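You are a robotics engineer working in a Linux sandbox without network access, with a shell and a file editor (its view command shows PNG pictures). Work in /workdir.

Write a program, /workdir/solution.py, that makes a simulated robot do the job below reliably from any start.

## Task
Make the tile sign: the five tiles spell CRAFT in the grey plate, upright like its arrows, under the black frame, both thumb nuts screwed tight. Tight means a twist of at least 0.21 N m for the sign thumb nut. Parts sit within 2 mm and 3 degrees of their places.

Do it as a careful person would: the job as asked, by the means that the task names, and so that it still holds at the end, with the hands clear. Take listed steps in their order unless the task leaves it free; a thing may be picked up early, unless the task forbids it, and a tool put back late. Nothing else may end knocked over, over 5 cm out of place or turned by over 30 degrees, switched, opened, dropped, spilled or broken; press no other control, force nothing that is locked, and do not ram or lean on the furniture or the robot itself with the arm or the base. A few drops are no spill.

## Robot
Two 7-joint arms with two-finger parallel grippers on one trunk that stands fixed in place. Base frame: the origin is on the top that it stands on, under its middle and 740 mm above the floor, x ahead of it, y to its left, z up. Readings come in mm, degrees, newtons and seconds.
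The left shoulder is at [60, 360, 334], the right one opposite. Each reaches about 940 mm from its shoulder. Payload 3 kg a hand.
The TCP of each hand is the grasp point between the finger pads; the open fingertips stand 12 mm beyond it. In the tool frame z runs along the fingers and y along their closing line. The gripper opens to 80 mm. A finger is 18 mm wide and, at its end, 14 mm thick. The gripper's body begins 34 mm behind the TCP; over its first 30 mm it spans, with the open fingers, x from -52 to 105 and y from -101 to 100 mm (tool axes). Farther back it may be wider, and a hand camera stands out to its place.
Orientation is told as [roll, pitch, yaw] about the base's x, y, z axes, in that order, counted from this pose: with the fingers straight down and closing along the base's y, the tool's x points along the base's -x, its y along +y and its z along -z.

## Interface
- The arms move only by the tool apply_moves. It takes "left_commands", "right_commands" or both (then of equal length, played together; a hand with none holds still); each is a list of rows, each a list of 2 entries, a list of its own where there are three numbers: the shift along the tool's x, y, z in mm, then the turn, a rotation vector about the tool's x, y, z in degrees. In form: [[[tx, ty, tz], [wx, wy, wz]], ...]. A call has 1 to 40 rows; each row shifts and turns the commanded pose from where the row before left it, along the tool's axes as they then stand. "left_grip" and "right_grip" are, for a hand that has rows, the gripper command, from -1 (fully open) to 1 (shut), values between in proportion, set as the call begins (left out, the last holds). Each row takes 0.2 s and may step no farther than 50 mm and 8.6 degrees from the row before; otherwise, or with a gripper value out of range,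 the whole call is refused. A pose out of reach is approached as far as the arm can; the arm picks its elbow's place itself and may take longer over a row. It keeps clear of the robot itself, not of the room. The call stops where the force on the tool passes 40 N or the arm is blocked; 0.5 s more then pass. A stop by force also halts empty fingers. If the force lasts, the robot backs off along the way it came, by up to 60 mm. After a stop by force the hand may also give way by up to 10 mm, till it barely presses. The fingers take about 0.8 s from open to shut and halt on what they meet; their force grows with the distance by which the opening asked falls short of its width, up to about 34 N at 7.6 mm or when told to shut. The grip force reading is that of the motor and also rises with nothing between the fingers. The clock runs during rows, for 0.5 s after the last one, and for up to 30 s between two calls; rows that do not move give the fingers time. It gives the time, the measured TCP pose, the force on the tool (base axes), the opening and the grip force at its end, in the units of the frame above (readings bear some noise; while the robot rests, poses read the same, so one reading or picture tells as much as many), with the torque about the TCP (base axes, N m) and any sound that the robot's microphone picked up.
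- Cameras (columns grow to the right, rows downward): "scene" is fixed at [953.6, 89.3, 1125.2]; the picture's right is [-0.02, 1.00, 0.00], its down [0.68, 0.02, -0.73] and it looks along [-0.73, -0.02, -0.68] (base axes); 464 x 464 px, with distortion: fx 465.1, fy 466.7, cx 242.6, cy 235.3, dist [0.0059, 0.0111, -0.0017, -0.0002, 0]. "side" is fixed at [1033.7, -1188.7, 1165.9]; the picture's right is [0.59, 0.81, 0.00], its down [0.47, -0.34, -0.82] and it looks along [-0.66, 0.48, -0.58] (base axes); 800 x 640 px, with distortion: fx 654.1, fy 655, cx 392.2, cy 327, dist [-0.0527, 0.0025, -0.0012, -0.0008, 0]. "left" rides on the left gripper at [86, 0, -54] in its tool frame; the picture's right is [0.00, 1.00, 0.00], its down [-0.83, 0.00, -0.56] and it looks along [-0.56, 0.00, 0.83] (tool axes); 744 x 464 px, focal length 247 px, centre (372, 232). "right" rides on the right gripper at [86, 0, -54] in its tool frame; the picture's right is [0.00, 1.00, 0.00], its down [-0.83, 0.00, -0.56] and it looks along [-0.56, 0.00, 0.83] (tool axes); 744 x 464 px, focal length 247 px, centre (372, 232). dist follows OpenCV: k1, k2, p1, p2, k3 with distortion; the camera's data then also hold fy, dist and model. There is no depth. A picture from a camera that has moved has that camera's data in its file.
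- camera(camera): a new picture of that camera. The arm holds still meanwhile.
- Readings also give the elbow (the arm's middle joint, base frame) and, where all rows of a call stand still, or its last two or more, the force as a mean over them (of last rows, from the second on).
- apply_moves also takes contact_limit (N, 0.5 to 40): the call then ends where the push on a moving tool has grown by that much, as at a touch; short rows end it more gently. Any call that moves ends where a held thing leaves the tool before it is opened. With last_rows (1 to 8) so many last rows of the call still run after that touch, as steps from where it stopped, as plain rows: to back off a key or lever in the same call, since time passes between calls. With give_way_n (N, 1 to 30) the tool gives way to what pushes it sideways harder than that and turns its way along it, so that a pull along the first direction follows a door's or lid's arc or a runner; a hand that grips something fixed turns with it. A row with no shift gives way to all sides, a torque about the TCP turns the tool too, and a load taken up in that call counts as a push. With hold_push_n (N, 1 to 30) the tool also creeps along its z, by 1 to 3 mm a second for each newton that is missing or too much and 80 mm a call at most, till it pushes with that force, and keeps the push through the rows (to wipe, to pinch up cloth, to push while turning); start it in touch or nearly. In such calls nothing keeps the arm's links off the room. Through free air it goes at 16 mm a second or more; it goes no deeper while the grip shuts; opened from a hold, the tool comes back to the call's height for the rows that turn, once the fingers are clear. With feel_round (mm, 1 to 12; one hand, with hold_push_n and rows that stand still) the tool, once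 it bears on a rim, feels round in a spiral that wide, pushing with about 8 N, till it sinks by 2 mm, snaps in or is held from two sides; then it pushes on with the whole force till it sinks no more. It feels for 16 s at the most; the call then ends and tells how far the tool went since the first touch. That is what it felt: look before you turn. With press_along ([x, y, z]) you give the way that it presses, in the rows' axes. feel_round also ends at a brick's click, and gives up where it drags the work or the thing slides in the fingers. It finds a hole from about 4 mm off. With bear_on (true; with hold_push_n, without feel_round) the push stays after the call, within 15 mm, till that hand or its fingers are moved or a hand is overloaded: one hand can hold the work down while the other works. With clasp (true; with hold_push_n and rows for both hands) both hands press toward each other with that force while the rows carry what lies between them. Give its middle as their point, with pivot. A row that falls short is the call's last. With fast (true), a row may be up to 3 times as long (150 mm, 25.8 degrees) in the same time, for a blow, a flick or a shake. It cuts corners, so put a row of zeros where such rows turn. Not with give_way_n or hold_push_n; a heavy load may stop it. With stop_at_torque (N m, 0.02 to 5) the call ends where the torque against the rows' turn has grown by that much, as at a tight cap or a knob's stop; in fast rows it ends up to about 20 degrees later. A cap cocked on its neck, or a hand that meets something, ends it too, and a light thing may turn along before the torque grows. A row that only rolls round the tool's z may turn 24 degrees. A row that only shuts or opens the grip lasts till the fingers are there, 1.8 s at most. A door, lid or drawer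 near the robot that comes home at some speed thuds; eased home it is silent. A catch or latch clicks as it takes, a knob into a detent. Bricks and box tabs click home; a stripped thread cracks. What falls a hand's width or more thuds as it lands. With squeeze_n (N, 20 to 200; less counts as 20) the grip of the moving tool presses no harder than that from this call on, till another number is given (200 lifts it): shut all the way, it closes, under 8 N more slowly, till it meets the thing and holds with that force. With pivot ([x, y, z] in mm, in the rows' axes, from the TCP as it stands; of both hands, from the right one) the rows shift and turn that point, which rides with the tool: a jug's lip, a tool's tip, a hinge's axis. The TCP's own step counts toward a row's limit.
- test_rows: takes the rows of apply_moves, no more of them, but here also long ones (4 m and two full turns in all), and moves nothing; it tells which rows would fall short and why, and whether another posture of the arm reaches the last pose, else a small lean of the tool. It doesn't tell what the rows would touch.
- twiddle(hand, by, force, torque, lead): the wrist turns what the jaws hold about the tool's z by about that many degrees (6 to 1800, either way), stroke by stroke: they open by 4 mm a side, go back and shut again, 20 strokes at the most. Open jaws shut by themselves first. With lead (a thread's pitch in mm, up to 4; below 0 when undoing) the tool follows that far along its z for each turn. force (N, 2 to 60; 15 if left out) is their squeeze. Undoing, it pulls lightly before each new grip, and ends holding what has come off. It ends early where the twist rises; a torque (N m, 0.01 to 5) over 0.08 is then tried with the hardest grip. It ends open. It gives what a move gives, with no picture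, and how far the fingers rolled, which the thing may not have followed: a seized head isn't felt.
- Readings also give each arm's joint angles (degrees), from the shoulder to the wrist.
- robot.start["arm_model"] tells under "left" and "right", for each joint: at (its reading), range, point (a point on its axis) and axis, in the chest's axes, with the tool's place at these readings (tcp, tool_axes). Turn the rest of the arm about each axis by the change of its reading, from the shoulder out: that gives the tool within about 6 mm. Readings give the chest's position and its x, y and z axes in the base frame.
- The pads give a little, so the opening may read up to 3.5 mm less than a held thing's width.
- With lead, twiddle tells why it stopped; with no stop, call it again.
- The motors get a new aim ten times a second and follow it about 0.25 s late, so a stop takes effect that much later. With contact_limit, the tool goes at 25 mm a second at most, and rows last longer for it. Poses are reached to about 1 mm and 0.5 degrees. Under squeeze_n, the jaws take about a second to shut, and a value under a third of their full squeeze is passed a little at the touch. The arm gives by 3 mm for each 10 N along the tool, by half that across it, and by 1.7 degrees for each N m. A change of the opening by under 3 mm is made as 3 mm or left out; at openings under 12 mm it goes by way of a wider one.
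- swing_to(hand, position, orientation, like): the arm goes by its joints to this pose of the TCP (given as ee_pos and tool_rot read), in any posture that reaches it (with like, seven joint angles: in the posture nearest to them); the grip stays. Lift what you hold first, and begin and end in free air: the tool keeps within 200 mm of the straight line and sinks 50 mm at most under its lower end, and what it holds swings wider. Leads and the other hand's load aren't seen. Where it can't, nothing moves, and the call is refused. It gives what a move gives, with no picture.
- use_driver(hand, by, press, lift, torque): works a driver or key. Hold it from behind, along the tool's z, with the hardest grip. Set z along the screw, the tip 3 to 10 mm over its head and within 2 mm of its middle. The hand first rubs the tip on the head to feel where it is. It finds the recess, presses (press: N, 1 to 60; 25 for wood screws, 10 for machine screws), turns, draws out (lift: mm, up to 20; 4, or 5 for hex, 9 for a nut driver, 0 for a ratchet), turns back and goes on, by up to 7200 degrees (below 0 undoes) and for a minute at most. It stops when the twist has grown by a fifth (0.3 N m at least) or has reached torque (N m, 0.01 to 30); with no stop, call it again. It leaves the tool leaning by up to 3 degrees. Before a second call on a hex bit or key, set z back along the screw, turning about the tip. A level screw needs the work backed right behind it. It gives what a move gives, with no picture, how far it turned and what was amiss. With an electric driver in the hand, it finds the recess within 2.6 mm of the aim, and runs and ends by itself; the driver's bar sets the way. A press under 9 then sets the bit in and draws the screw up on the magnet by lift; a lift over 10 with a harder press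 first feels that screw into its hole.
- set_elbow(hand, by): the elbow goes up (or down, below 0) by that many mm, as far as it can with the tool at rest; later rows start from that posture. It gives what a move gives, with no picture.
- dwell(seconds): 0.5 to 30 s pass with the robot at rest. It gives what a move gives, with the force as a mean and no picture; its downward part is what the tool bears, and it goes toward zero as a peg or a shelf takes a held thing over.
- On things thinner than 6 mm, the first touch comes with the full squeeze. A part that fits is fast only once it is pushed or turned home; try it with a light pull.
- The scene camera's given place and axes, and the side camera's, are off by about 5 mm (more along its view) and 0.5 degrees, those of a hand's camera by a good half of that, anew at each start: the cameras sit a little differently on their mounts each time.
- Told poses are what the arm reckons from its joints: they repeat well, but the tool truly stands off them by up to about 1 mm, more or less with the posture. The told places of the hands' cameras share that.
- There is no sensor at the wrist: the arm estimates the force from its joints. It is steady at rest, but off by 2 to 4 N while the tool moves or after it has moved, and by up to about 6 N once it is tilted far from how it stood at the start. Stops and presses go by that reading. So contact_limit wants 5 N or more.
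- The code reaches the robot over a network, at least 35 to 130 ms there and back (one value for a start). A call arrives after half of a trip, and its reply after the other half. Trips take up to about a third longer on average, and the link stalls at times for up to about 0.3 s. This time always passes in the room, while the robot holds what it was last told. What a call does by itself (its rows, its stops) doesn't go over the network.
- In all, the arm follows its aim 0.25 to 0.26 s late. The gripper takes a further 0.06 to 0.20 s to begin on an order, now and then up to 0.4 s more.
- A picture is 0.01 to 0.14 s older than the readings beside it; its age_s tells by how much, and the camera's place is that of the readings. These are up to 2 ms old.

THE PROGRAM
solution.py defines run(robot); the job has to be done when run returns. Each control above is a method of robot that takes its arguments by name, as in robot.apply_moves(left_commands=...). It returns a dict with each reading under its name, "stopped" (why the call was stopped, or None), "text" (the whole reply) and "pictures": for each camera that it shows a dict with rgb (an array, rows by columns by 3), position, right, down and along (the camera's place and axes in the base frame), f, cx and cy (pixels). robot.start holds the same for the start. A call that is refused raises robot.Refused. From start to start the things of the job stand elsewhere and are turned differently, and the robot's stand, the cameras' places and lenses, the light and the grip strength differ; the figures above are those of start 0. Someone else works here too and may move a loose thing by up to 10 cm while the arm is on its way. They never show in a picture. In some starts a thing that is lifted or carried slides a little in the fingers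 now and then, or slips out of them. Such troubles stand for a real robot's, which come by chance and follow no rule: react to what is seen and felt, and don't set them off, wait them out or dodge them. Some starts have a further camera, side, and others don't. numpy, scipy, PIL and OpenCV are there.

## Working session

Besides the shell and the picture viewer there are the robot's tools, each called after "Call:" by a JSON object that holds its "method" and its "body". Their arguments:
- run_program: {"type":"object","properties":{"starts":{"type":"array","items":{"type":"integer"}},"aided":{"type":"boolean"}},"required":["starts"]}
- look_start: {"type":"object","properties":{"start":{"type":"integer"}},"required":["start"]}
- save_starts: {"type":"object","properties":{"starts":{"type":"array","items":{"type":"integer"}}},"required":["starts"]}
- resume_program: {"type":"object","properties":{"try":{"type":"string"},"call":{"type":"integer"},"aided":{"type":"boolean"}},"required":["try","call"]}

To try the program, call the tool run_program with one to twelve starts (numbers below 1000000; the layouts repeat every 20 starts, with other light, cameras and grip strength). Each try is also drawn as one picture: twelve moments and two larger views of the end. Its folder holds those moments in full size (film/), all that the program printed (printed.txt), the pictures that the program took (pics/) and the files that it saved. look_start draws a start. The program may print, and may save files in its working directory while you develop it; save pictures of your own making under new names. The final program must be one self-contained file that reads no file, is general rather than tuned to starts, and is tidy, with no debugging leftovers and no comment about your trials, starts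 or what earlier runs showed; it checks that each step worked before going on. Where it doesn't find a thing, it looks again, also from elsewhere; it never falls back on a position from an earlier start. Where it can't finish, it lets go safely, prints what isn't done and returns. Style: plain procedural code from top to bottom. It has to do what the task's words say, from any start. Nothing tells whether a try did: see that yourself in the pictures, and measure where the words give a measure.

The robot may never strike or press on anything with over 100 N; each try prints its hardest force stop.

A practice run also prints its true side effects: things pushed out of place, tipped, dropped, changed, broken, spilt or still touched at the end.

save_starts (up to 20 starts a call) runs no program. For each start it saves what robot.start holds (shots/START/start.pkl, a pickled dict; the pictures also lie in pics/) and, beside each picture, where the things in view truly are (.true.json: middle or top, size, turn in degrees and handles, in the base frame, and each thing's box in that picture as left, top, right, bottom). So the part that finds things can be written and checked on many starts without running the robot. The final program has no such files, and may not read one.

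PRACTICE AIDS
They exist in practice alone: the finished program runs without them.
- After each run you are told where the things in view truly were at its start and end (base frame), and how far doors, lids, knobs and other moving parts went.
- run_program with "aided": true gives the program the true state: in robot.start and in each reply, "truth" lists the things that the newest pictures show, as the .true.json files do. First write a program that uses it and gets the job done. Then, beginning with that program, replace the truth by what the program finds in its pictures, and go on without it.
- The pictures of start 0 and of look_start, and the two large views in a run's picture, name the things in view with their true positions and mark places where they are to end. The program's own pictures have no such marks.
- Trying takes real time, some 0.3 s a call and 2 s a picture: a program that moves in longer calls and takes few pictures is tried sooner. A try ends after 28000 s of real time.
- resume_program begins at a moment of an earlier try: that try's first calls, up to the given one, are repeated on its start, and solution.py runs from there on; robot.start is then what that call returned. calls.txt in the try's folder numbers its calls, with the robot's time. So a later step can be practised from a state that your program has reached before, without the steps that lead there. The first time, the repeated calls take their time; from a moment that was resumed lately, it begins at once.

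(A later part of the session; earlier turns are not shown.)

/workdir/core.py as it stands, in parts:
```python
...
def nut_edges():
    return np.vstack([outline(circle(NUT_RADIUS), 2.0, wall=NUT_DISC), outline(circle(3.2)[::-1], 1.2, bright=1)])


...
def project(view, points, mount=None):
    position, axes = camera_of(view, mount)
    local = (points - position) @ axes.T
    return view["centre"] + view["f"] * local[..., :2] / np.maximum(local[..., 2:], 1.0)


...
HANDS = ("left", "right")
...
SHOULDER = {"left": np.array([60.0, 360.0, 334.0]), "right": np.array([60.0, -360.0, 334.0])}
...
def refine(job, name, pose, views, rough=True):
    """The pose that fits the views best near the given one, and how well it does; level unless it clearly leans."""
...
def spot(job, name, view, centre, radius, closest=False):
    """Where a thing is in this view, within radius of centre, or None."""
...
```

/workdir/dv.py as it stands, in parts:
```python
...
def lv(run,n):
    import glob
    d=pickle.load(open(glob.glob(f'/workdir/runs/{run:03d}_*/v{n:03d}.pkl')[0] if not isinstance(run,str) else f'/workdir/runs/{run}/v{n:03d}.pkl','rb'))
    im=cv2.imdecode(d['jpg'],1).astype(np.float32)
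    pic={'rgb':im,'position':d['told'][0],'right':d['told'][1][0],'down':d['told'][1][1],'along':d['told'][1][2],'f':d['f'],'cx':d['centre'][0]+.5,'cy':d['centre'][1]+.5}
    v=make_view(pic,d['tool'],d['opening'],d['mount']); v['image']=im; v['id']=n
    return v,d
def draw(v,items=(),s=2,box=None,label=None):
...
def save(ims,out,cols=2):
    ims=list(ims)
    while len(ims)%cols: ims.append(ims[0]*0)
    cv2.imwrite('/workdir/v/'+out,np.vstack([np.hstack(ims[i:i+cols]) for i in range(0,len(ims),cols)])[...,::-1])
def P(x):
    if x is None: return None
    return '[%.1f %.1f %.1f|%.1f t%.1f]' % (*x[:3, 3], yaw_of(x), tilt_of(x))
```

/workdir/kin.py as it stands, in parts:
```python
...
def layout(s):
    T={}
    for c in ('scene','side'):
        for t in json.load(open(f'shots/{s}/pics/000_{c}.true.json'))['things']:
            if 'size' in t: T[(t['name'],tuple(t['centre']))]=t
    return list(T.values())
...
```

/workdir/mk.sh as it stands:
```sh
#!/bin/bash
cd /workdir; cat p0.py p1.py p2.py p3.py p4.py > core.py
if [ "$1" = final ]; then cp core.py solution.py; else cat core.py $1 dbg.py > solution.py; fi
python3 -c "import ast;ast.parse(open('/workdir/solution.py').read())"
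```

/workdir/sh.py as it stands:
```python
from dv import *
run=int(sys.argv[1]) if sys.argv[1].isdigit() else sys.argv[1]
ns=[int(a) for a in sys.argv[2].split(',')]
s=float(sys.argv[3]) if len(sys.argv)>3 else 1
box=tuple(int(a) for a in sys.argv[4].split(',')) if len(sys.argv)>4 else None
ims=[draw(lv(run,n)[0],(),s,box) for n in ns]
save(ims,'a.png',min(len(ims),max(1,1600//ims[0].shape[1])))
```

```bash
cd /workdir && ls runs && ./lg 021_start1 220 | sed -n 1,140p
```

```text
002_start18
003_start0
004_start0
005_start0
006_start8
006_start9
007_start8
008_start8
009_start8
010_start8
011_start8
012_start8
013_start8
014_start8
015_start8
016_start8
017_start8
018_start8
019_start8
020_start8
021_start0
021_start1
022_start1
023_start1
024_start0
>survey  (plate frame C R A F T first nut second nut)
 #1 5s l swing T[460.0 299.7 299.5|-179.8 t0.1] w79.9 q [   8  -23    1  148    0   55 -172] F [0.6, -0.8, 0.6] M0.16 G0  
 spot  plate v2 (390 300 11.00) 300 = None 
 spot  frame v2 (390 300 22) 300 = None 
 spot  C v2 (390 300 22) 300 = P[321.6 190.1 21.2|12.7 t0.0] 
 spot  R v2 (390 300 22) 300 = None 
 spot  A v2 (390 300 22) 300 = None 
 spot  F v2 (390 300 22) 300 = P[301.1 277.8 22.6|103.5 t0.0] 
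 spot  T v2 (390 300 22) 300 = None 
 spot  first nut v2 (390 300 22) 300 = P[406.5 320.9 17.6|-0.0 t0.0] 
 spot  second nut v2 (390 300 22) 300 = P[349.8 594.6 20.5|0.3 t60.2] 
 #3 16s r swing T[460.1 -300.1 299.8|179.8 t0.2] w79.9 q [   8  -23    1  148    0   55 -171] F [0.5, 0.8, 0.1] M0.06 G0  
 spot  plate v4 (390 -300 11.00) 300 = P[390.1 -64.0 16.7|91.6 t0.1] 
 spot  frame v4 (390 -300 22) 300 = P[236.9 -87.1 31.2|93.1 t0.0] 
 spot  R v4 (390 -300 22) 300 = P[348.0 -364.5 22.9|88.6 t0.0] 
 spot  A v4 (390 -300 22) 300 = P[253.7 -454.7 22.5|178.8 t0.0] 
 spot  T v4 (390 -300 22) 300 = P[255.8 -362.8 22.6|88.4 t0.0] 
survey  = True 
>calibrate  left
 #5 25s r swing T[429.8 -390.2 540.2|-0.2 t0.2] w79.9 q [ -5 -32   0 119   0  93  -5] F [0.0, 0.0, 0.4] M0.05 G0  
 #6 28s l swing T[390.3 -64.3 135.8|-178.4 t0.1] w79.9 q [  48   16    4  130   -2   34 -125] F [0.9, -0.3, -1.0] M0.25 G0  
 spot  plate v7 [390.1  -64.04  16.72] 40 = P[390.6 -61.3 9.3|91.2 t0.2] 
 #8 34s l swing T[391.8 -134.2 135.6|1.6 t0.2] w79.9 q [ 54  24   2 117  -1  39  58] F [0.5, 0.1, -1.0] M0.11 G0  
 spot  plate v9 [390.1  -64.04  16.72] 40 = P[385.7 -67.8 9.0|91.1 t0.3] 
 #10 41s l swing T[390.0 -64.1 135.7|91.7 t0.2] w79.9 q [  -2   27   53  128  -34   40 -193] F [0.0, -0.2, -1.6] M0.15 G0  
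 spot  plate v11 [390.1  -64.04  16.72] 40 = P[391.0 -67.1 9.2|91.2 t0.2] 
 #12 46s l swing T[391.7 -133.8 135.4|-88.5 t0.2] w79.9 q [ 54  24   2 118  -2  38 -31] F [1.7, 1.2, -1.6] M0.01 G0  
 spot  plate v13 [390.1  -64.04  16.72] 40 = P[385.3 -62.0 8.8|91.2 t0.1] 
 fit calibrate (v7 v9 v11 v13) P[387.9 -64.5 11.0|91.6 t0.0] 0.98 512
calibrate  = True (array([ 2.11,  2.59, -0.15,  0.2 , -0.34,  0.35]), 'P[387.9 -64.5 11.0|91.6 t0.0]')
>calibrate  right
 #14 50s l swing T[430.0 390.6 539.9|-0.0 t0.1] w79.9 q [ -4 -32   0 119   0  93  -5] F [-0.5, -1.0, 0.0] M0.15 G0  
 #15 54s r swing T[387.5 -64.5 134.7|-178.6 t0.2] w79.9 q [  32    4   10  149   -1   28 -139] F [0.0, 0.5, 2.6] M0.03 G0  
 spot  plate v16 [387.85 -64.52  11.  ] 40 = P[390.6 -64.2 15.7|91.6 t0.0] 
 #17 59s r swing T[386.2 5.2 135.0|1.4 t0.1] w79.9 q [ 48  10   0 140   0  30  47] F [-1.3, -0.2, 0.6] M0.07 G0  
 spot  plate v18 [387.85 -64.52  11.  ] 40 = P[385.2 -65.7 15.3|91.5 t0.2] 
 #19 63s r swing T[387.1 -64.6 135.1|91.7 t0.1] w79.9 q [ 35   4   7 149  -1  27 -49] F [0.9, 1.4, 0.9] M-0.13 G0  
 spot  plate v20 [387.85 -64.52  11.  ] 40 = P[388.6 -68.0 15.7|91.5 t0.0] 
 #21 68s r swing T[386.3 5.2 134.6|-88.4 t0.1] w79.9 q [ -21   27   66  137  -41   39 -195] F [0.0, 1.2, 0.1] M0.11 G0  
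 spot  plate v22 [387.85 -64.52  11.  ] 40 = P[387.4 -63.2 15.0|91.5 t0.1] 
 fit calibrate (v16 v18 v20 v22) P[387.9 -65.0 11.0|91.5 t0.0] 0.92 585
calibrate  = True (array([ 0.67, -0.13,  5.31, -0.05,  0.02, -0.03]), 'P[387.9 -65.0 11.0|91.5 t0.0]')
>bring  C  
 >pick_up  C
  choose_grasp  C = (right T[0.0 0.0 5.0|-0.0 t0.0] True) 
  #24 69s r apply T[386.1 5.2 134.5|-88.5 t0.0] w66.0 q [ -21   27   66  137  -41   39 -194] F [0.0, 1.3, 0.2] M0.11 G0  
  #25 76s r swing T[321.7 190.3 135.2|12.8 t0.3] w66.0 q [ 63  26   2 114  -1  40  53] F [-0.6, 0.6, 1.1] M0.08 G0  
  #27 77s r apply T[321.5 190.4 66.0|12.8 t0.2] w66.0 q [ 63  34   2 113  -2  33  53] F [-1.3, 0.3, 0.9] M0.10 G0  
  spot  C v28 [321.55 190.14  21.18] 25 = P[320.9 186.2 24.5|14.0 t0.0] 
  #30 78s r apply T[321.2 186.1 43.7|13.8 t0.2] w66.0 q [ 63  36   2 114  -2  30  52] F [-1.6, 1.5, 0.7] M-0.02 G0  
  #31 80s r apply T[321.0 186.3 29.0|13.8 t0.2] w66.0 q [ 63  38   2 113  -2  29  52] F [-0.2, 0.1, 2.7] M0.17 G0  
  #32 81s r apply T[320.9 186.3 29.1|13.8 t0.2] w53.3 q [ 63  38   2 113  -2  29  52] F [-0.1, 0.3, 2.7] M0.16 G37 [] 
 pick_up  = (right True) 
 >lay_tile  right
   #34 86s r apply T[390.7 -181.1 66.0|91.6 t0.2] w53.3 q [ 13   9  13 159 -12  12 -55] F [-0.7, 2.1, -0.8] M0.03 G37  
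    fit fitted (v35) P[391.0 -181.5 61.7|91.6 t0.1] 1.00 37
   see_in_hand  right v35 = True T[0.4 0.3 4.3|-0.0 t0.2]
   see_plate  v35 = True P[387.9 -65.2 10.9|91.5 t0.0]
  sight_load  right T[390.9 -181.0 66.0|91.5 t0.0] = True 
   #36 87s r apply T[390.7 -180.8 41.1|93.0 t0.3] w53.3 q [ 16  15   8 158 -18   8 -51] F [-0.2, -0.3, 1.6] M0.09 G37  
   #37 88s r apply T[390.9 -181.1 36.9|91.7 t0.2] w53.3 q [ 17  16   7 158 -18   7 -50] F [-0.2, 0.6, 2.0] M0.19 G37  
  line_up  right T[390.6 -180.8 37.2|91.5 t0.2] = None 
   #38 89s r apply T[391.2 -181.2 25.2|91.7 t0.2] w53.3 q [ 19  18   5 157 -20   5 -48] F [-0.3, 0.7, 2.7] M-0.04 G37  
  sink  right 24.69 7 = 0.51 
  #39 90s r apply T[391.2 -181.2 25.2|91.7 t0.3] w65.3 q [ 19  18   5 157 -20   5 -48] F [-0.4, 0.6, 3.3] M-0.04 G0  
  #40 91s r apply T[390.3 -181.2 65.7|91.6 t0.2] w65.3 q [ 12  10  14 159 -12  12 -54] F [-0.2, -0.1, -0.8] M0.10 G0  
 lay_tile  = True 
  spot  C v41 [ 391.48 -181.56   20.94] 20 = P[391.2 -181.3 20.8|91.6 t0.0] 
  see_plate  v41 = True P[387.9 -65.0 10.9|91.5 t0.0]
 check_tile  right C = True 
bring  = True 
>bring  R  
 >pick_up  R
  choose_grasp  R = (right T[0.0 0.0 5.0|-0.0 t0.0] True) 
  #43 92s r apply T[390.6 -181.0 65.6|91.7 t0.2] w65.3 q [ 12  10  14 159 -12  12 -54] F [-0.2, -0.1, -0.7] M0.10 G0  
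  #44 94s r apply T[390.3 -180.8 134.7|91.6 t0.1] w65.3 q [ 10  -6  20 161   4  25 -66] F [-0.7, -1.5, -0.7] M0.25 G0  
  #45 REFUSED swing_to it found no way there; nothing moved
 pick_up  = None 
 >pick_up  R
   #46 96s r swing T[429.6 -390.4 540.2|-0.1 t0.0] w65.3 q [ -4 -32   0 119   0  93  -4] F [0.7, 1.7, 0.0] M0.09 G0  
  choose_grasp  R = (left T[0.0 0.0 5.0|180.0 t0.0] True) 
  #48 97s l apply T[430.1 390.2 539.9|-0.2 t0.1] w66.0 q [ -4 -32   0 119   0  93  -5] F [-0.6, -0.5, 0.0] M0.23 G0  
  #49 101s l swing T[347.5 -364.9 134.7|-91.2 t0.1] w66.0 q [ 66  57   3  59  -3  64 -22] F [-0.1, 0.6, -0.1] M0.34 G0  
  #51 102s l apply T[347.3 -364.6 65.7|-91.1 t0.1] w66.0 q [ 66  64   4  57  -4  59 -21] F [0.4, 0.1, -0.2] M0.10 G0  
  spot  R v52 [ 347.97 -364.5    22.86] 25 = P[349.6 -364.4 24.3|88.8 t0.0] 
  #54 103s l apply T[349.0 -364.5 43.0|-91.1 t0.1] w66.0 q [ 66  67   4  56  -4  58 -21] F [0.5, -1.4, 0.7] M0.12 G0  
  #55 105s l apply T[349.2 -365.0 28.9|-91.1 t0.1] w66.0 q [ 66  68   4  54  -4  57 -21] F [0.1, -0.2, 0.1] M0.20 G0  
  #56 106s l apply T[349.2 -365.0 29.0|-91.1 t0.1] w53.3 q [ 66  68   4  54  -4  57 -21] F [0.2, -0.4, 0.2] M0.21 G37 [] 
 pick_up  = (left True) 
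 >lay_tile  left
   #58 109s l apply T[389.3 -122.9 65.9|-88.8 t0.1] w53.3 q [ 53  31   3 119  -2  30 -32] F [-0.1, -0.7, -0.5] M0.27 G37  
    fit fitted (v59) P[389.8 -123.3 61.2|91.2 t1.6] 0.38 14
    fit fitted (v59) P[385.1 -96.6 61.1|91.3 t46.2] 0.24 8
    fit fitted (v59) P[394.3 -96.3 61.1|91.3 t46.3] 0.18 6
    fit fitted (v59) P[399.1 -149.4 61.0|91.2 t28.5] 0.51 25
    fit fitted (v59) P[381.3 -149.4 61.3|91.2 t28.5] 0.51 20
   see_in_hand  left v59 = False T[-0.6 0.0 4.7|180.0 t0.0]
  sight_load  left T[389.4 -123.6 66.0|-88.5 t0.0] = False 
 lay_tile  = False 
 >set_down  left
  #61 112s l apply T[499.9 -125.7 65.7|-88.4 t0.1] w53.3 q [ 47  40   1 102  -1  38 -40] F [0.0, -0.2, -1.2] M0.17 G37  
  #62 113s l apply T[499.8 -125.6 30.2|-88.4 t0.1] w53.3 q [ 47  44   1 101  -1  35 -40] F [0.1, 0.8, -0.8] M0.21 G36  
  #63 115s l apply T[500.0 -125.6 14.0|-88.4 t0.1] w53.3 q [ 47  46   1 100  -1  34 -40] F [0.0, 0.3, -0.6] M0.37 G37  STOP row 7 (left hand): touch was asked; the commanded pose now li
  #64 116s l apply T[500.0 -125.6 14.0|-88.4 t0.1] w65.3 q [ 47  46   1 100  -1  34 -40] F [0.0, 0.4, -0.4] M0.39 G0  
  #65 117s l apply T[499.6 -125.5 65.6|-88.4 t0.1] w65.3 q [ 46  40   1 102  -1  38 -40] F [0.2, -0.4, -0.8] M0.18 G0  
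 set_down  = None 
 >pick_up  R
   #66 118s l apply T[499.6 -125.6 135.3|-88.4 t0.2] w65.3 q [ 46  32   2 103  -2  44 -40] F [0.1, -1.0, -0.9] M0.27 G0  
   #67 121s l swing T[429.9 390.3 540.1|-0.0 t0.2] w65.3 q [ -4 -32  -1 119   0  93  -4] F [0.4, -0.2, -0.8] M0.17 G0  
  choose_grasp  R = (right T[0.0 0.0 5.0|-0.0 t0.0] True) 
  #69 122s r apply T[429.9 -390.0 539.9|-0.0 t0.1] w65.3 q [ -4 -32   0 119   0  93  -4] F [0.9, 2.1, 0.3] M0.06 G0  
  #70 124s r swing T[499.4 -124.8 134.8|91.6 t0.2] w65.3 q [ 26  11   2 138  -1  31 -62] F [0.8, -0.2, 1.8] M0.31 G0  
  #72 125s r apply T[499.3 -125.1 66.0|91.5 t0.2] w65.3 q [ 26  21   2 137  -2  22 -62] F [-0.1, 0.4, 0.0] M0.14 G0  
  spot  R v73 [ 499.99 -125.02    9.28] 25 = P[500.3 -125.1 9.9|91.4 t0.0] 
  #75 127s r apply T[499.8 -124.8 28.8|91.5 t0.2] w65.3 q [ 26  27   2 136  -3  18 -61] F [-0.3, 0.7, 1.6] M-0.13 G0  
  #76 128s r apply T[499.9 -125.0 15.0|91.5 t0.2] w65.3 q [ 26  29   2 135  -3  16 -61] F [-1.2, 1.5, 2.5] M0.12 G0  
  #77 130s r apply T[499.9 -124.9 15.0|91.5 t0.2] w53.3 q [ 26  29   2 135  -3  16 -61] F [-1.5, 1.5, 2.9] M0.12 G37 [] 
 pick_up  = (right True) 
 >lay_tile  right
   #79 132s r apply T[389.0 -123.4 65.7|91.5 t0.1] w53.3 q [ 30  12   4 154  -4  14 -53] F [1.4, 1.2, -0.1] M0.04 G37  
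    fit fitted (v80) P[389.2 -123.6 60.5|91.5 t0.2] 0.98 34
   see_in_hand  right v80 = True T[0.2 0.2 5.2|0.0 t0.3]
   see_plate  v80 = True P[388.0 -65.2 11.0|91.5 t0.0]
  sight_load  right T[389.4 -122.8 66.0|91.5 t0.0] = True 
   #81 133s r apply T[389.2 -122.7 42.0|92.9 t0.2] w53.3 q [ 34  17   2 153  -4  10 -54] F [0.0, 1.8, 2.7] M0.18 G37  
   #82 134s r apply T[388.9 -123.0 37.6|91.8 t0.2] w53.3 q [ 34  18   1 153  -3  10 -54] F [-0.2, 0.6, 1.8] M0.11 G36  
  line_up  right T[389.3 -123.0 38.2|91.5 t0.3] = None 
   #83 136s r apply T[389.3 -122.9 25.8|91.9 t0.2] w53.3 q [ 34  20   1 152  -4   8 -53] F [0.1, 1.0, 3.4] M0.20 G37  
  sink  right 25.67 7 = 0.13 
  #84 137s r apply T[389.3 -122.9 25.7|91.4 t0.2] w65.3 q [ 34  20   1 152  -4   8 -53] F [0.0, 0.9, 2.8] M0.10 G0  
  #85 138s r apply T[389.0 -123.3 66.1|91.3 t0.2] w65.3 q [ 33  12   2 154  -3  14 -54] F [-0.7, 1.1, -1.2] M-0.05 G0  
 lay_tile  = True 
  spot  R v86 [ 389.5  -123.06   20.62] 20 = P[389.4 -123.3 21.1|91.2 t0.0] 
  see_plate  v86 = True P[388.0 -65.3 11.2|91.5 t0.0]
 check_tile  right R = True 
bring  = True 
>bring  A  
 >pick_up  A
  choose_grasp  A = (right T[0.0 0.0 5.0|-0.0 t0.0] True) 
  #88 139s r apply T[389.0 -123.3 65.7|91.4 t0.2] w65.3 q [ 33  12   2 154  -3  14 -54] F [-0.7, 1.1, -1.1] M-0.05 G0  
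```

```bash
cd /workdir && ./lg 021_start1 200 | sed -n '140,330p' | grep -v 'apply.*G0 *$' | cut -c1-170 | head -120; python3 sh.py 021_start1 59,131,80 1
```

```text
  #90 144s r swing T[280.2 -467.2 135.3|179.1 t0.1] w65.3 q [  58   13  -93  154 -152  -29  -59] F [0.4, 1.4, -0.2] M0.07 G0  
  spot  A v93 [ 253.71 -454.65   22.5 ] 25 = P[257.6 -453.1 25.1|178.9 t0.0] 
  #97 150s r apply T[257.4 -452.8 29.7|179.0 t0.2] w53.3 q [ -32   15  -11  163 -123   -3 -100] F [-1.0, -0.3, 1.4] M0.11 G37 [] 
 pick_up  = (right True) 
 >lay_tile  right
   #98 test right hand would fall short: row 10, 11 (row 10: joint 5, 6 at its end (1 is at the shoulder); short by 10.0 mm and 2.0 degrees; another posture of the arm re
   #99 152s r apply T[281.3 -463.6 135.8|179.1 t0.1] w53.3 q [  59   14  -94  155 -151  -29  -59] F [-0.2, 1.4, -1.8] M-0.04 G37  
   #100 REFUSED swing_to it found no way there; nothing moved
  sight_load  right T[388.0 -65.1 66.0|91.5 t0.0] = False 
 lay_tile  = False 
 >set_down  right
  #101 test right hand would fall short: row 9, 10 (row 9: joint 5, 6 at its end (1 is at the shoulder); short by 31.0 mm and 0.0 degrees; another posture of the arm reac
  #102 REFUSED swing_to it found no way there; nothing moved
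  #103 154s r apply T[281.6 -463.8 122.8|179.1 t0.1] w53.3 q [  50   14  -85  155 -149  -27  -62] F [-0.7, -0.7, 0.2] M-0.03 G37  STOP row 6 (right hand): touch was asked
 set_down  = None 
 >pick_up  A
  choose_grasp  A = (right T[0.0 0.0 5.0|-0.0 t0.0] True) 
  spot  A v110 [ 281.79 -463.79  118.19] 25 = None 
  spot  A v110 [ 281.79 -463.79  118.19] 130 = None 
  #111 test right hand would fall short: row 3, 4 (row 3: joint 5, 6 at its end (1 is at the shoulder); short by 18.0 mm and 0.0 degrees; another posture of the arm reach
 pick_up  = None 
 >survey  (A)
  #112 167s l swing T[460.0 299.6 299.8|179.9 t0.1] w65.3 q [   8  -23    0  147    0   56 -172] F [-0.2, 0.4, 0.5] M0.27 G0  
  spot  A v113 (390 300 22) 300 = None 
  #114 172s r swing T[460.2 -300.2 300.1|-179.9 t0.2] w65.3 q [   7  -23    1  148    0   55 -172] F [-0.1, -0.6, 0.1] M-0.07 G0  
  spot  A v115 (390 -300 22) 300 = P[283.2 -462.7 22.8|178.9 t11.4] 
 survey  = True 
 >pick_up  A
   #116 178s l swing T[429.9 390.0 539.4|-0.0 t0.1] w65.3 q [ -5 -32   0 119   0  93  -5] F [0.6, -0.5, -1.1] M0.20 G0  
  choose_grasp  A = (right T[0.0 0.0 5.0|180.0 t0.0] True) 
  #119 184s r swing T[291.7 -463.0 135.4|-1.3 t11.4] w65.3 q [ 30 -41 -66 171 -53  56  16] F [0.8, -0.2, 0.7] M0.13 G0  
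  spot  A v122 [ 283.21 -462.75   22.78] 25 = P[284.0 -462.7 22.7|179.0 t12.1] 
  #126 191s r apply T[285.4 -462.7 27.8|-1.1 t12.0] w53.3 q [  6  10 -25 173   4  10 -22] F [-0.4, 0.2, 1.8] M0.02 G37 [] 
 pick_up  = (right True) 
 >lay_tile  right
   #127 195s r apply T[285.4 -462.3 135.0|-1.1 t11.9] w53.3 q [ 97  73 -96 169  69  79 -68] F [-0.1, 1.3, 0.1] M0.31 G37  
   #128 202s r swing T[387.8 -65.5 134.9|-88.2 t0.0] w53.3 q [-55 -23 102 146  42  36 101] F [0.0, 1.7, 1.1] M0.06 G37  
   #130 203s r apply T[387.8 -65.9 66.4|-88.2 t0.1] w53.3 q [-74 -30 125 144  56  30  90] F [-0.9, 0.7, 1.3] M-0.02 G38  
    fit fitted (v131) P[388.0 -65.0 61.4|91.8 t1.2] 0.21 6
    fit fitted (v131) P[382.8 -39.5 61.1|91.8 t43.9] 0.17 5
    fit fitted (v131) P[384.8 -52.6 61.1|91.8 t33.1] 0.00 0.0
    fit fitted (v131) P[379.8 -54.6 61.1|91.8 t33.1] 0.00 0.0
    fit fitted (v131) P[375.8 -55.6 61.1|91.8 t33.1] 0.00 0.0
   see_in_hand  right v131 = False T[-0.3 0.0 5.3|180.0 t0.0]
  sight_load  right T[388.0 -65.7 66.0|-88.5 t0.0] = False 
 lay_tile  = False 
 >set_down  right
  #133 206s r apply T[500.8 -64.9 65.7|-58.8 t0.1] w53.3 q [-95 -38 132 127  49  36  59] F [-1.2, 0.6, -0.2] M-0.18 G36  
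  #134 207s r apply T[500.5 -65.3 30.9|-58.8 t0.1] w53.3 q [-99 -42 137 125  54  34  56] F [-0.8, 0.7, 0.8] M0.19 G37  
  #135 209s r apply T[500.1 -65.4 14.7|-58.7 t0.1] w53.3 q [-100  -44  139  124   57   33   55] F [-0.5, 0.9, 2.2] M0.07 G37  STOP row 7 (right hand): touch was asked; th
 set_down  = None 
 >pick_up  A
  choose_grasp  A = (right T[0.0 0.0 5.0|-0.0 t0.0] True) 
  #141 217s r swing T[500.2 -65.2 134.9|121.3 t0.3] w65.3 q [ 31  15   3 132  -1  34 -87] F [-0.8, 1.6, 0.1] M0.09 G0  
  spot  A v144 [499.92 -65.12   9.41] 25 = P[500.3 -64.8 10.5|121.2 t0.0] 
  #148 223s r apply T[500.5 -65.1 15.1|121.2 t0.1] w53.3 q [ 31  32   3 129  -4  20 -85] F [-0.3, 0.4, 1.9] M0.11 G38 [] 
 pick_up  = (right True) 
 >lay_tile  right
   #150 226s r apply T[387.5 -65.2 65.9|91.6 t0.1] w53.3 q [ 44  15  -2 148   2  17 -51] F [0.3, 0.5, 0.9] M0.24 G37  
    fit fitted (v151) P[387.8 -64.4 60.7|91.6 t0.2] 1.00 29
   see_in_hand  right v151 = True T[-0.7 0.3 5.2|-0.0 t0.1]
   see_plate  v151 = True P[387.9 -65.1 11.1|91.5 t0.0]
  sight_load  right T[388.0 -65.7 66.0|91.5 t0.0] = True 
   #152 226s r apply T[387.2 -65.6 41.4|92.9 t0.1] w53.3 q [ 43  20  -1 147   2  14 -52] F [-1.1, 0.7, 1.2] M0.13 G37  
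   #153 228s r apply T[387.4 -65.6 37.6|91.4 t0.2] w53.3 q [ 44  20  -1 147   2  13 -51] F [0.0, 1.4, 1.1] M0.24 G37  
  line_up  right T[387.6 -65.8 38.3|91.4 t0.1] = None 
   #154 229s r apply T[387.8 -65.2 26.2|91.4 t0.1] w53.3 q [ 43  23  -1 146   2  11 -51] F [-0.3, 0.0, 3.8] M0.06 G36  
  sink  right 25.76 7 = 0.44 
 lay_tile  = True 
  spot  A v157 [388.12 -64.44  21.02] 20 = P[387.9 -64.8 21.3|91.3 t0.0] 
  see_plate  v157 = True P[387.9 -65.2 10.9|91.5 t0.0]
 check_tile  right A = True 
bring  = True 
>bring  F  
 >pick_up  F
  choose_grasp  F = (right T[0.0 0.0 5.0|-0.0 t0.0] True) 
  #161 236s r swing T[301.5 277.9 135.1|103.3 t0.1] w65.3 q [ 69  37   1  96   0  48 -34] F [-0.7, -0.2, 0.7] M-0.04 G0  
  spot  F v164 [301.1  277.76  22.65] 25 = P[298.4 273.5 25.2|104.0 t0.0] 
  #168 241s r apply T[298.3 273.5 29.8|103.8 t0.1] w53.3 q [ 68  47   2  95  -2  38 -34] F [-0.3, 0.9, 1.4] M0.15 G37 [] 
 pick_up  = (right True) 
 >lay_tile  right
   #170 245s r apply T[385.9 -7.1 66.1|91.6 t0.3] w53.3 q [ 53  19  -5 140   4  20 -47] F [-0.5, 2.3, -0.8] M-0.02 G37  
    fit fitted (v171) P[386.2 -7.4 61.4|91.6 t0.4] 1.00 44
   see_in_hand  right v171 = True T[0.2 0.3 4.7|-0.0 t0.1]
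   see_plate  v171 = True P[388.0 -64.7 11.0|91.5 t0.0]
  sight_load  right T[386.4 -7.1 66.0|91.5 t0.0] = True 
   #172 246s r apply T[386.3 -6.2 41.1|93.0 t0.1] w53.3 q [ 51  24  -3 139   4  17 -49] F [-0.9, -0.1, 1.7] M0.00 G37  
   #173 247s r apply T[386.2 -6.2 37.3|91.6 t0.1] w53.3 q [ 52  24  -3 139   5  17 -48] F [-1.0, 0.1, 1.9] M0.16 G37  
  line_up  right T[386.2 -6.4 37.7|91.5 t0.1] = None 
   #174 248s r apply T[386.6 -6.7 28.4|91.6 t0.1] w53.3 q [ 51  26  -3 139   5  16 -48] F [-0.5, 0.1, 0.0] M0.10 G37  STOP row 5 (right hand): touch was asked; the comman
  sink  right 25.17 7 = 3.23 
 lay_tile  = True 
  spot  F v177 [386.86  -6.95  23.69] 20 = P[386.6 -7.1 21.4|91.3 t0.0] 
  see_plate  v177 = True P[387.7 -64.3 10.9|91.5 t0.0]
 check_tile  right F = True 
bring  = True 
>bring  T  
 >pick_up  T
   #179 254s r swing T[429.7 -390.6 540.1|-0.0 t0.1] w65.3 q [ -4 -32  -1 119   0  93  -4] F [0.6, -0.6, 0.6] M0.19 G0  
  choose_grasp  T = (left T[0.0 0.0 5.0|90.0 t0.0] False) 
  #182 REFUSED swing_to it found no way there; nothing moved
 pick_up  = None 
 >pick_up  T
   #183 test left hand would fall short: row 1 (row 1: the arm would meet the robot's body; short by 41.0 mm and 4.0 degrees; no clear posture reaches the last pose from 
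   #184 test left hand would fall short: row 1 (row 1: the arm would meet the other arm; short by 159.0 mm and 15.0 degrees; no clear posture reaches the last pose from h
   #185 256s l swing T[430.1 389.7 540.0|-0.0 t0.1] w65.3 q [ -5 -32   0 119   0  93  -5] F [0.4, -0.7, 0.5] M0.17 G0  
  choose_grasp  T = (right T[0.0 0.0 5.0|90.0 t0.0] False) 
  #188 262s r swing T[305.0 -363.7 134.9|178.7 t0.2] w65.3 q [  82   14  -93  155 -150  -30  -36] F [-0.9, 0.3, -0.2] M0.14 G0  
  #190 263s r apply T[261.7 -362.5 73.5|178.8 t0.4] w65.3 q [  50   12  -66  164 -136  -15  -56] F [-1.2, 0.8, -0.8] M0.04 G0  STOP row 4 (right hand): the arm was blocke
 pick_up  = None 
 >pick_up  T
   #192 269s r swing T[430.0 -389.7 540.2|-0.1 t0.2] w65.3 q [ -4 -32   0 119   0  93  -4] F [0.2, 0.2, -1.4] M0.27 G0  
   #193 test left hand would fall short: row 1 (row 1: the arm would meet the robot's body; short by 41.0 mm and 4.0 degrees; no clear posture reaches the last pose from 
   #194 test left hand would fall short: row 1 (row 1: the arm would meet the other arm; short by 159.0 mm and 15.0 degrees; no clear posture reaches the last pose from h
   #195 test right hand would fall short: row 1 (row 1: the arm would meet the robot's body; short by 185.0 mm and 30.0 degrees; no clear posture reaches the last pose fr
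   #196 test right hand would fall short: row 1 (row 1: the arm would meet the robot's body; short by 192.0 mm and 33.0 degrees; no clear posture reaches the last pose fr
  choose_grasp  T = (left T[0.0 0.0 5.0|90.0 t0.0] False) 
  #199 REFUSED swing_to it found no way there; nothing moved
 pick_up  = None 
 >pick_up  T
```

View /workdir/v/a.png

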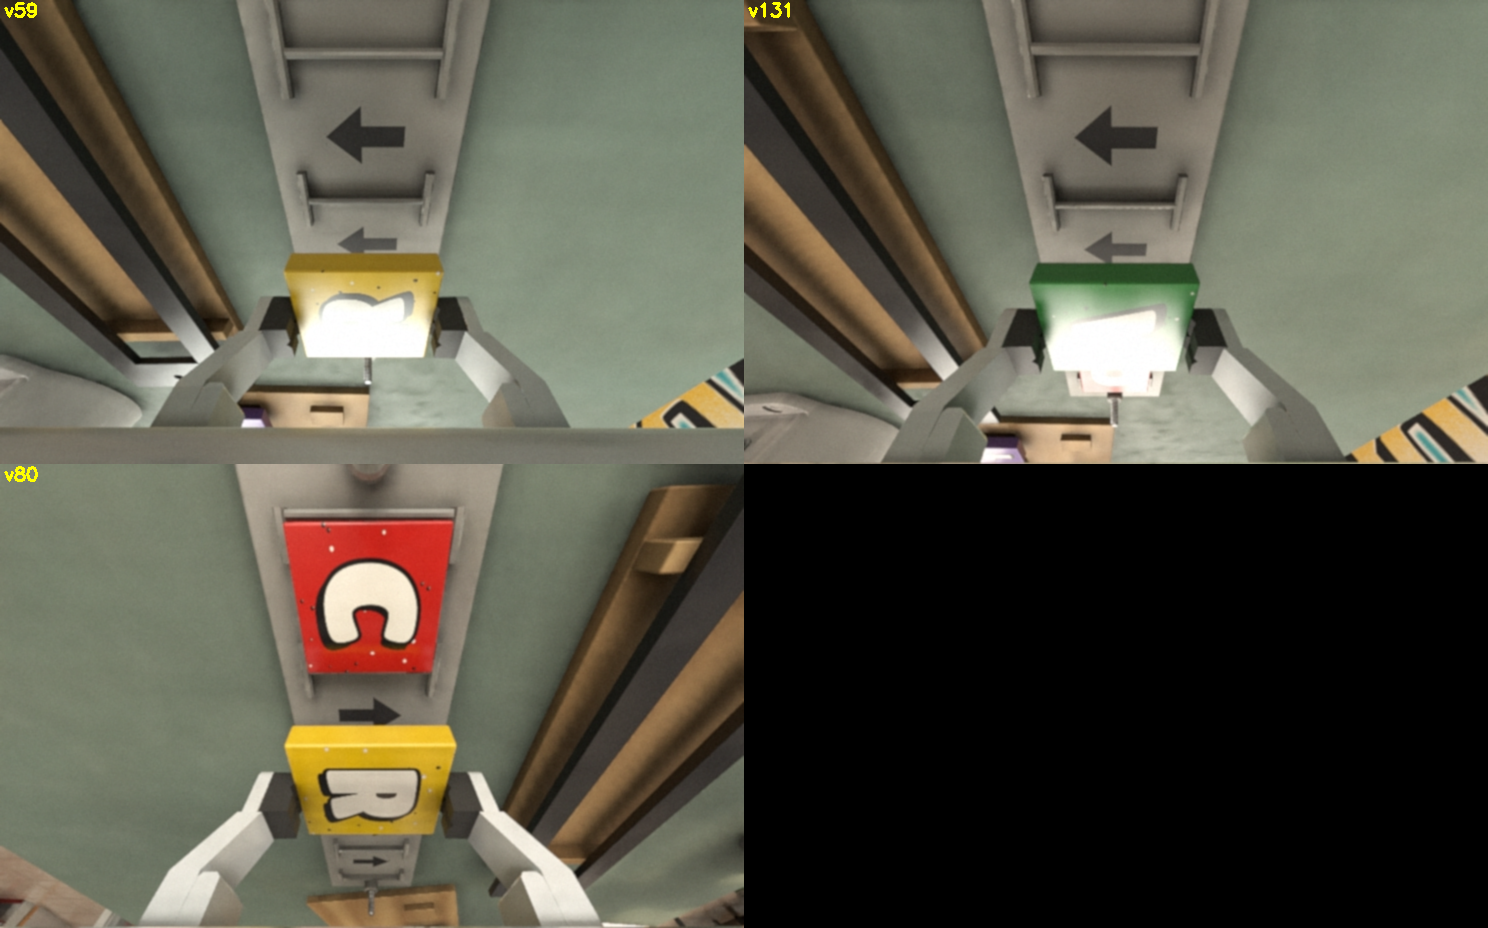

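```bash
cd /workdir && ./mk.sh && cat > t30.py <<'E'
from dv import *
from kin import layout
for s in range(20):
    L=sorted(layout(s),key=lambda t:t['name']); seen=set(); o=[]
    for t in L:
        if 'board' in t['name']: continue
        n=t['name'].split()[0] if 'tile' in t['name'] else t['name'].split()[-1]
        c=np.array(t['centre']); r=[np.hypot(*(c-SHOULDER[h])[:2]) for h in HANDS]
        o.append('%s(%.0f,%.0f|%.0f)%s'%(n,c[0],c[1],t['yaw'],'*%.0f/%.0f'%(min(r),max(r)) if min(r)<310 else ''))
    print(s,' '.join(o))
print(L[0])
E
python3 t30.py; ./lg 021_start0 170 | grep -n 'REFUSED\|choose\|bring\|test\|STOP' | head -40
```

```text
0 blue(238,388|84)*180/769 green(229,-355|-165)*169/735 purple(207,-268|105)*173/645 red(229,299|-6)*180/680 frame(196,17|97) plate(345,45|90) nut(351,-348|149)*291/765 nut(312,401|23)*255/802 yellow(294,-245|105)*261/649
1 blue(298,273|104)*253/676 green(257,-453|179)*218/837 purple(259,-363|89)*199/750 red(320,186|14) frame(234,-89|93) plate(388,-65|91) nut(360,-477|-134) nut(405,316|-116) yellow(349,-365|89)*289/780
2 blue(355,-355|-93)*295/773 green(401,392|-3) purple(397,302|-93) red(360,-265|177) frame(410,59|-82) plate(262,41|-93) nut(304,434|41)*255/831 nut(260,-273|164)*218/664 yellow(307,307|-93)*253/711
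3 blue(356,-436|-98)*306/849 green(380,284|-9) purple(366,195|-99) red(368,-347|172)*308/771 frame(405,-53|-95) plate(255,-61|-88) nut(264,328|-8)*206/718 nut(257,-349|-144)*197/736 yellow(277,209|-99)*264/609
4 blue(340,-364|-91)*280/776 green(377,365|2) purple(381,275|-88) red(341,-274|179)*294/693 frame(388,18|-86) plate(252,25|-85) nut(390,464|172) nut(276,-261|122)*238/657 yellow(291,271|-88)*248/672
5 blue(370,-358|-89) green(372,370|0) purple(372,280|-90) red(369,-268|-179) frame(383,11|-86) plate(247,31|-91) nut(244,404|-130)*189/786 nut(267,-326|-166)*210/717 yellow(282,279|-90)*236/676
6 blue(295,378|87)*236/775 green(228,-328|158)*171/708 purple(262,-245|68)*232/638 red(290,288|-3)*241/688 frame(266,18|82) plate(435,12|100) nut(332,-368|-37)*272/777 nut(421,298|47) yellow(345,-279|68)*296/700
7 blue(287,447|88)*243/838 green(285,-275|-180)*241/674 purple(285,-185|90)*285/590 red(284,357|-2)*224/751 frame(265,79|93) plate(404,65|83) nut(225,-322|85)*169/702 nut(393,351|-174) yellow(375,-185|90)
8 blue(363,-431|-91) green(378,283|9) purple(392,194|-81) red(365,-341|179)*306/764 frame(408,-77|-83) plate(251,-74|-96) nut(281,295|49)*230/691 nut(291,-377|41)*232/772 yellow(303,180|-81)*302/592
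9 blue(303,397|80)*246/795 green(310,-352|-154)*250/755 purple(271,-271|116)*229/665 red(288,308|-10)*234/706 frame(274,44|89) plate(399,38|87) nut(369,-381|-143)*310/803 nut(351,325|61)*293/744 yellow(352,-231|116)
10 blue(299,517|81)*286/909 green(270,-267|-162)*230/661 purple(242,-182|108)*255/572 red(284,428|-9)*234/819 frame(239,126|95)*295/518 plate(404,119|92) nut(381,-237|-144) nut(405,391|45) yellow(328,-154|108)
11 blue(292,437|86)*244/830 green(257,-291|168)*209/680 purple(275,-203|78)*266/603 red(285,347|-4)*225/742 frame(252,64|86) plate(403,73|98) nut(318,-316|2)*262/724 nut(374,395|-19) yellow(363,-222|78)
12 blue(285,475|90)*253/865 green(265,-234|172)*241/628 purple(278,-145|82)*306/550 red(285,385|0)*226/778 frame(244,114|93)*307/508 plate(400,124|86) nut(341,-274|-147)*294/693 nut(373,442|136) yellow(367,-158|82)
13 blue(294,485|103)*265/877 green(285,-235|-173)*257/636 purple(274,-146|97)*303/549 red(315,397|13)*258/799 frame(218,128|99)*281/513 plate(398,113|90) nut(349,-259|-150)*306/683 nut(364,446|87) yellow(364,-135|97)
14 blue(363,-443|-84) green(360,318|24)*303/741 purple(397,236|-66) red(353,-353|-174)*293/771 frame(433,-57|-107) plate(254,-85|-97) nut(276,304|-112)*223/698 nut(278,-387|-98)*220/778 yellow(315,199|-66)*302/614
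15 blue(370,-415|-86) green(386,283|7) purple(397,193|-83) red(363,-325|-176)*305/749 frame(434,-67|-79) plate(240,-69|98) nut(282,313|106)*227/709 nut(257,-342|-170)*198/729 yellow(308,182|-83)*305/596
16 blue(303,369|78)*243/768 green(276,-384|-172)*217/775 purple(263,-295|98)*213/686 red(285,281|-12)*238/679 frame(232,-12|90) plate(403,-8|96) nut(407,-395|150) nut(364,324|8)*306/749 yellow(352,-282|98)*302/705
17 blue(328,441|82)*280/845 green(279,-274|-177)*235/671 purple(274,-184|93)*277/585 red(315,352|-8)*255/756 frame(217,77|75) plate(386,93|94) nut(404,-297|-6) nut(412,313|93) yellow(364,-180|93)
18 blue(337,-454|-110)*293/860 green(353,294|10)*300/717 purple(367,206|-80) red(368,-369|160)*308/791 frame(415,-73|-100) plate(264,-57|-89) nut(235,326|45)*178/708 nut(252,-332|128)*194/718 yellow(279,191|-80)*277/593
19 blue(277,258|89)*240/655 green(265,-424|-175)*215/810 purple(256,-334|95)*198/721 red(275,168|-1)*288/570 frame(265,-75|90) plate(389,-78|93) nut(270,-279|-179)*225/673 nut(356,189|-128) yellow(346,-326|95)*288/743
{'name': 'blue letter tile', 'centre': [277.0, 258.0, 20.0], 'size': [54.0, 54.0, 10.0], 'yaw': 89.0, 'tilt': 0, 'foot_top_z': [15.0, 25.0], 'box': [647, 398, 676, 424]}
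43:>bring  C  
45:  choose_grasp  C = (right T[0.0 0.0 5.0|180.0 t0.0] True) 
47:  #26 REFUSED swing_to it found no way there; nothing moved
51:  choose_grasp  C = (left T[0.0 0.0 5.0|180.0 t0.0] True) 
61:   #38 test left hand would fall short: row 13, 14, 15, 16, 17 (row 13: joint 5, 6 at its end (1 is at the shoulder); short by 10.0 mm and 6.0 degrees; another posture of
63:   #40 REFUSED swing_to it found no way there; nothing moved
69:  #44 95s l apply T[455.8 215.5 14.7|174.0 t0.1] w53.3 q [  5  41  21 116 151 -29  42] F [0.6, 1.1, 1.1] M0.25 G34  STOP row 7 (left hand): touch was asked; the commanded
74:  choose_grasp  C = (left T[0.0 0.0 5.0|180.0 t0.0] True) 
83:   #56 test left hand would fall short: row 9, 10, 11, 12, 13, 14, 15, 16, 17, 18 (row 9: joint 5, 6 at its end (1 is at the shoulder); short by 18.0 mm and 15.0 degrees;
90:  #61 111s l apply T[456.0 215.3 14.5|173.9 t0.1] w53.3 q [  5  41  22 116 149 -29  43] F [-0.7, 1.0, 0.4] M0.36 G34  STOP row 7 (left hand): touch was asked; the command
95:  choose_grasp  C = (left T[0.0 0.0 5.0|180.0 t0.0] True) 
104:   #73 test left hand would fall short: row 9, 10, 11, 12, 13, 14, 15, 16, 17, 18 (row 9: joint 5, 6 at its end (1 is at the shoulder); short by 21.0 mm and 18.0 degrees;
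111:  #78 127s l apply T[455.0 214.8 14.4|173.8 t0.2] w53.3 q [  6  40  20 116 152 -28  41] F [-0.3, 1.7, -0.8] M0.18 G34  STOP row 7 (left hand): touch was asked; the comman
116:  choose_grasp  C = (left T[0.0 0.0 5.0|180.0 t0.0] True) 
125:   #90 test left hand would fall short: row 9, 10, 11, 12, 13, 14, 15, 16, 17, 18 (row 9: joint 5, 6 at its end (1 is at the shoulder); short by 8.0 mm and 6.0 degrees; a
132:  #95 143s l apply T[454.6 215.4 14.2|173.4 t0.3] w53.3 q [  6  40  20 117 151 -28  42] F [0.1, 0.8, 0.4] M0.24 G34  STOP row 7 (left hand): touch was asked; the commande
137:  choose_grasp  C = (left T[0.0 0.0 5.0|180.0 t0.0] True) 
146:   #107 test left hand would fall short: row 9, 10, 11, 12, 13, 14, 15, 16, 17, 18 (row 9: joint 5, 6 at its end (1 is at the shoulder); short by 11.0 mm and 9.0 degrees;
153:  #112 158s l apply T[454.5 215.4 19.3|173.8 t0.1] w52.9 q [  6  40  21 117 152 -29  41] F [-0.1, -1.1, 0.1] M0.21 G33  STOP row 6 (left hand): touch was asked; the comma
158:  choose_grasp  C = (left T[0.0 0.0 5.0|180.0 t0.0] True) 
167:   #124 test left hand would fall short: row 9, 10, 11, 12, 13, 14, 15, 16, 17, 18 (row 9: joint 5, 6 at its end (1 is at the shoulder); short by 14.0 mm and 12.0 degrees
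174:  #129 174s l apply T[455.2 214.8 14.6|173.7 t0.3] w53.3 q [  6  40  20 116 152 -28  41] F [-1.2, -0.3, -0.3] M0.12 G34  STOP row 7 (left hand): touch was asked; the comm
179:  choose_grasp  C = (left T[0.0 0.0 5.0|180.0 t0.0] True) 
188:   #141 test left hand would fall short: row 9, 10, 11, 12, 13, 14, 15, 16, 17, 18 (row 9: joint 5, 6 at its end (1 is at the shoulder); short by 14.0 mm and 12.0 degrees
195:  #146 190s l apply T[455.7 214.9 14.2|173.2 t0.1] w53.3 q [  5  40  22 116 150 -29  42] F [-1.1, 1.0, -0.1] M0.15 G34  STOP row 7 (left hand): touch was asked; the comma
200:  choose_grasp  C = (left T[0.0 0.0 5.0|180.0 t0.0] True) 
209:   #158 test left hand would fall short: row 8, 9, 10, 11, 12, 13, 14, 15, 16, 17, 18 (row 8: joint 5, 6 at its end (1 is at the shoulder); short by 5.0 mm and 3.0 degree
216:  #163 206s l apply T[455.5 215.3 15.2|173.2 t0.3] w53.3 q [  4  41  23 117 149 -29  43] F [0.4, -1.3, 0.2] M0.22 G34  STOP row 7 (left hand): touch was asked; the comman
221:  choose_grasp  C = (left T[0.0 0.0 5.0|180.0 t0.0] True) 
230:   #175 test left hand would fall short: row 9, 10, 11, 12, 13, 14, 15, 16, 17, 18 (row 9: joint 5, 6 at its end (1 is at the shoulder); short by 5.0 mm and 3.0 degrees; 
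237:  #180 222s l apply T[456.3 214.7 14.8|173.2 t0.4] w53.3 q [  5  40  21 116 151 -28  41] F [-0.9, 0.5, 0.3] M0.09 G33  STOP row 7 (left hand): touch was asked; the comman
242:  choose_grasp  C = (left T[0.0 0.0 5.0|180.0 t0.0] True) 
251:   #192 test left hand would fall short: row 9, 10, 11, 12, 13, 14, 15, 16, 17, 18 (row 9: joint 5, 6 at its end (1 is at the shoulder); short by 5.0 mm and 3.0 degrees; 
258:  #197 238s l apply T[454.9 214.3 15.0|172.6 t0.3] w53.3 q [  6  40  20 116 151 -28  40] F [-0.3, -0.8, 0.4] M0.16 G34  STOP row 7 (left hand): touch was asked; the comma
263:  choose_grasp  C = (left T[0.0 0.0 5.0|180.0 t0.0] True) 
272:   #209 test left hand would fall short: row 9, 10, 11, 12, 13, 14, 15, 16, 17, 18 (row 9: joint 5, 6 at its end (1 is at the shoulder); short by 11.0 mm and 9.0 degrees;
279:  #214 254s l apply T[455.0 214.7 13.9|172.6 t0.3] w53.3 q [  6  40  21 117 150 -28  42] F [-0.5, -1.1, -0.8] M0.23 G34  STOP row 7 (left hand): touch was asked; the comm
284:  choose_grasp  C = (left T[0.0 0.0 5.0|180.0 t0.0] True) 
293:   #226 test left hand would fall short: row 9, 10, 11, 12, 13, 14, 15, 16, 17, 18 (row 9: joint 5, 6 at its end (1 is at the shoulder); short by 8.0 mm and 6.0 degrees; 
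300:  #231 270s l apply T[455.5 215.1 14.1|172.6 t0.4] w53.3 q [  6  40  21 117 150 -28  42] F [1.0, 1.3, -0.2] M0.35 G34  STOP row 7 (left hand): touch was asked; the comman
```

```bash
cd /workdir && cat > t31.py <<'E'
from dv import *
v,d=lv('021_start1',2); job=d['job']; job['where']={}
for c in ((349.8,594.6,20),(406,320,18)):
    p=spot(job,'first nut',v,c,20); print(P(p), refine(job,'first nut',p,[v])[1], project(v,p[:3,3]))
    if c[1]>500: q=p
a=draw(v,[(nut_edges(),q)],1); x,y=project(v,q[:3,3]).astype(int)
b=draw(v,[(nut_edges(),q)],6,(max(x-40,0),y-38,max(x-40,0)+124,y+40))
save([a,cv2.resize(b,a.shape[1::-1])],'a.png')
E
python3 t31.py
```

```text
[348.9 596.2 18.9|0.3 t60.1] 0.8387096774193549 [182.35 214.99]
[405.3 321.0 15.0|0.0 t0.0] 1.0 [356.81 180.3 ]
```

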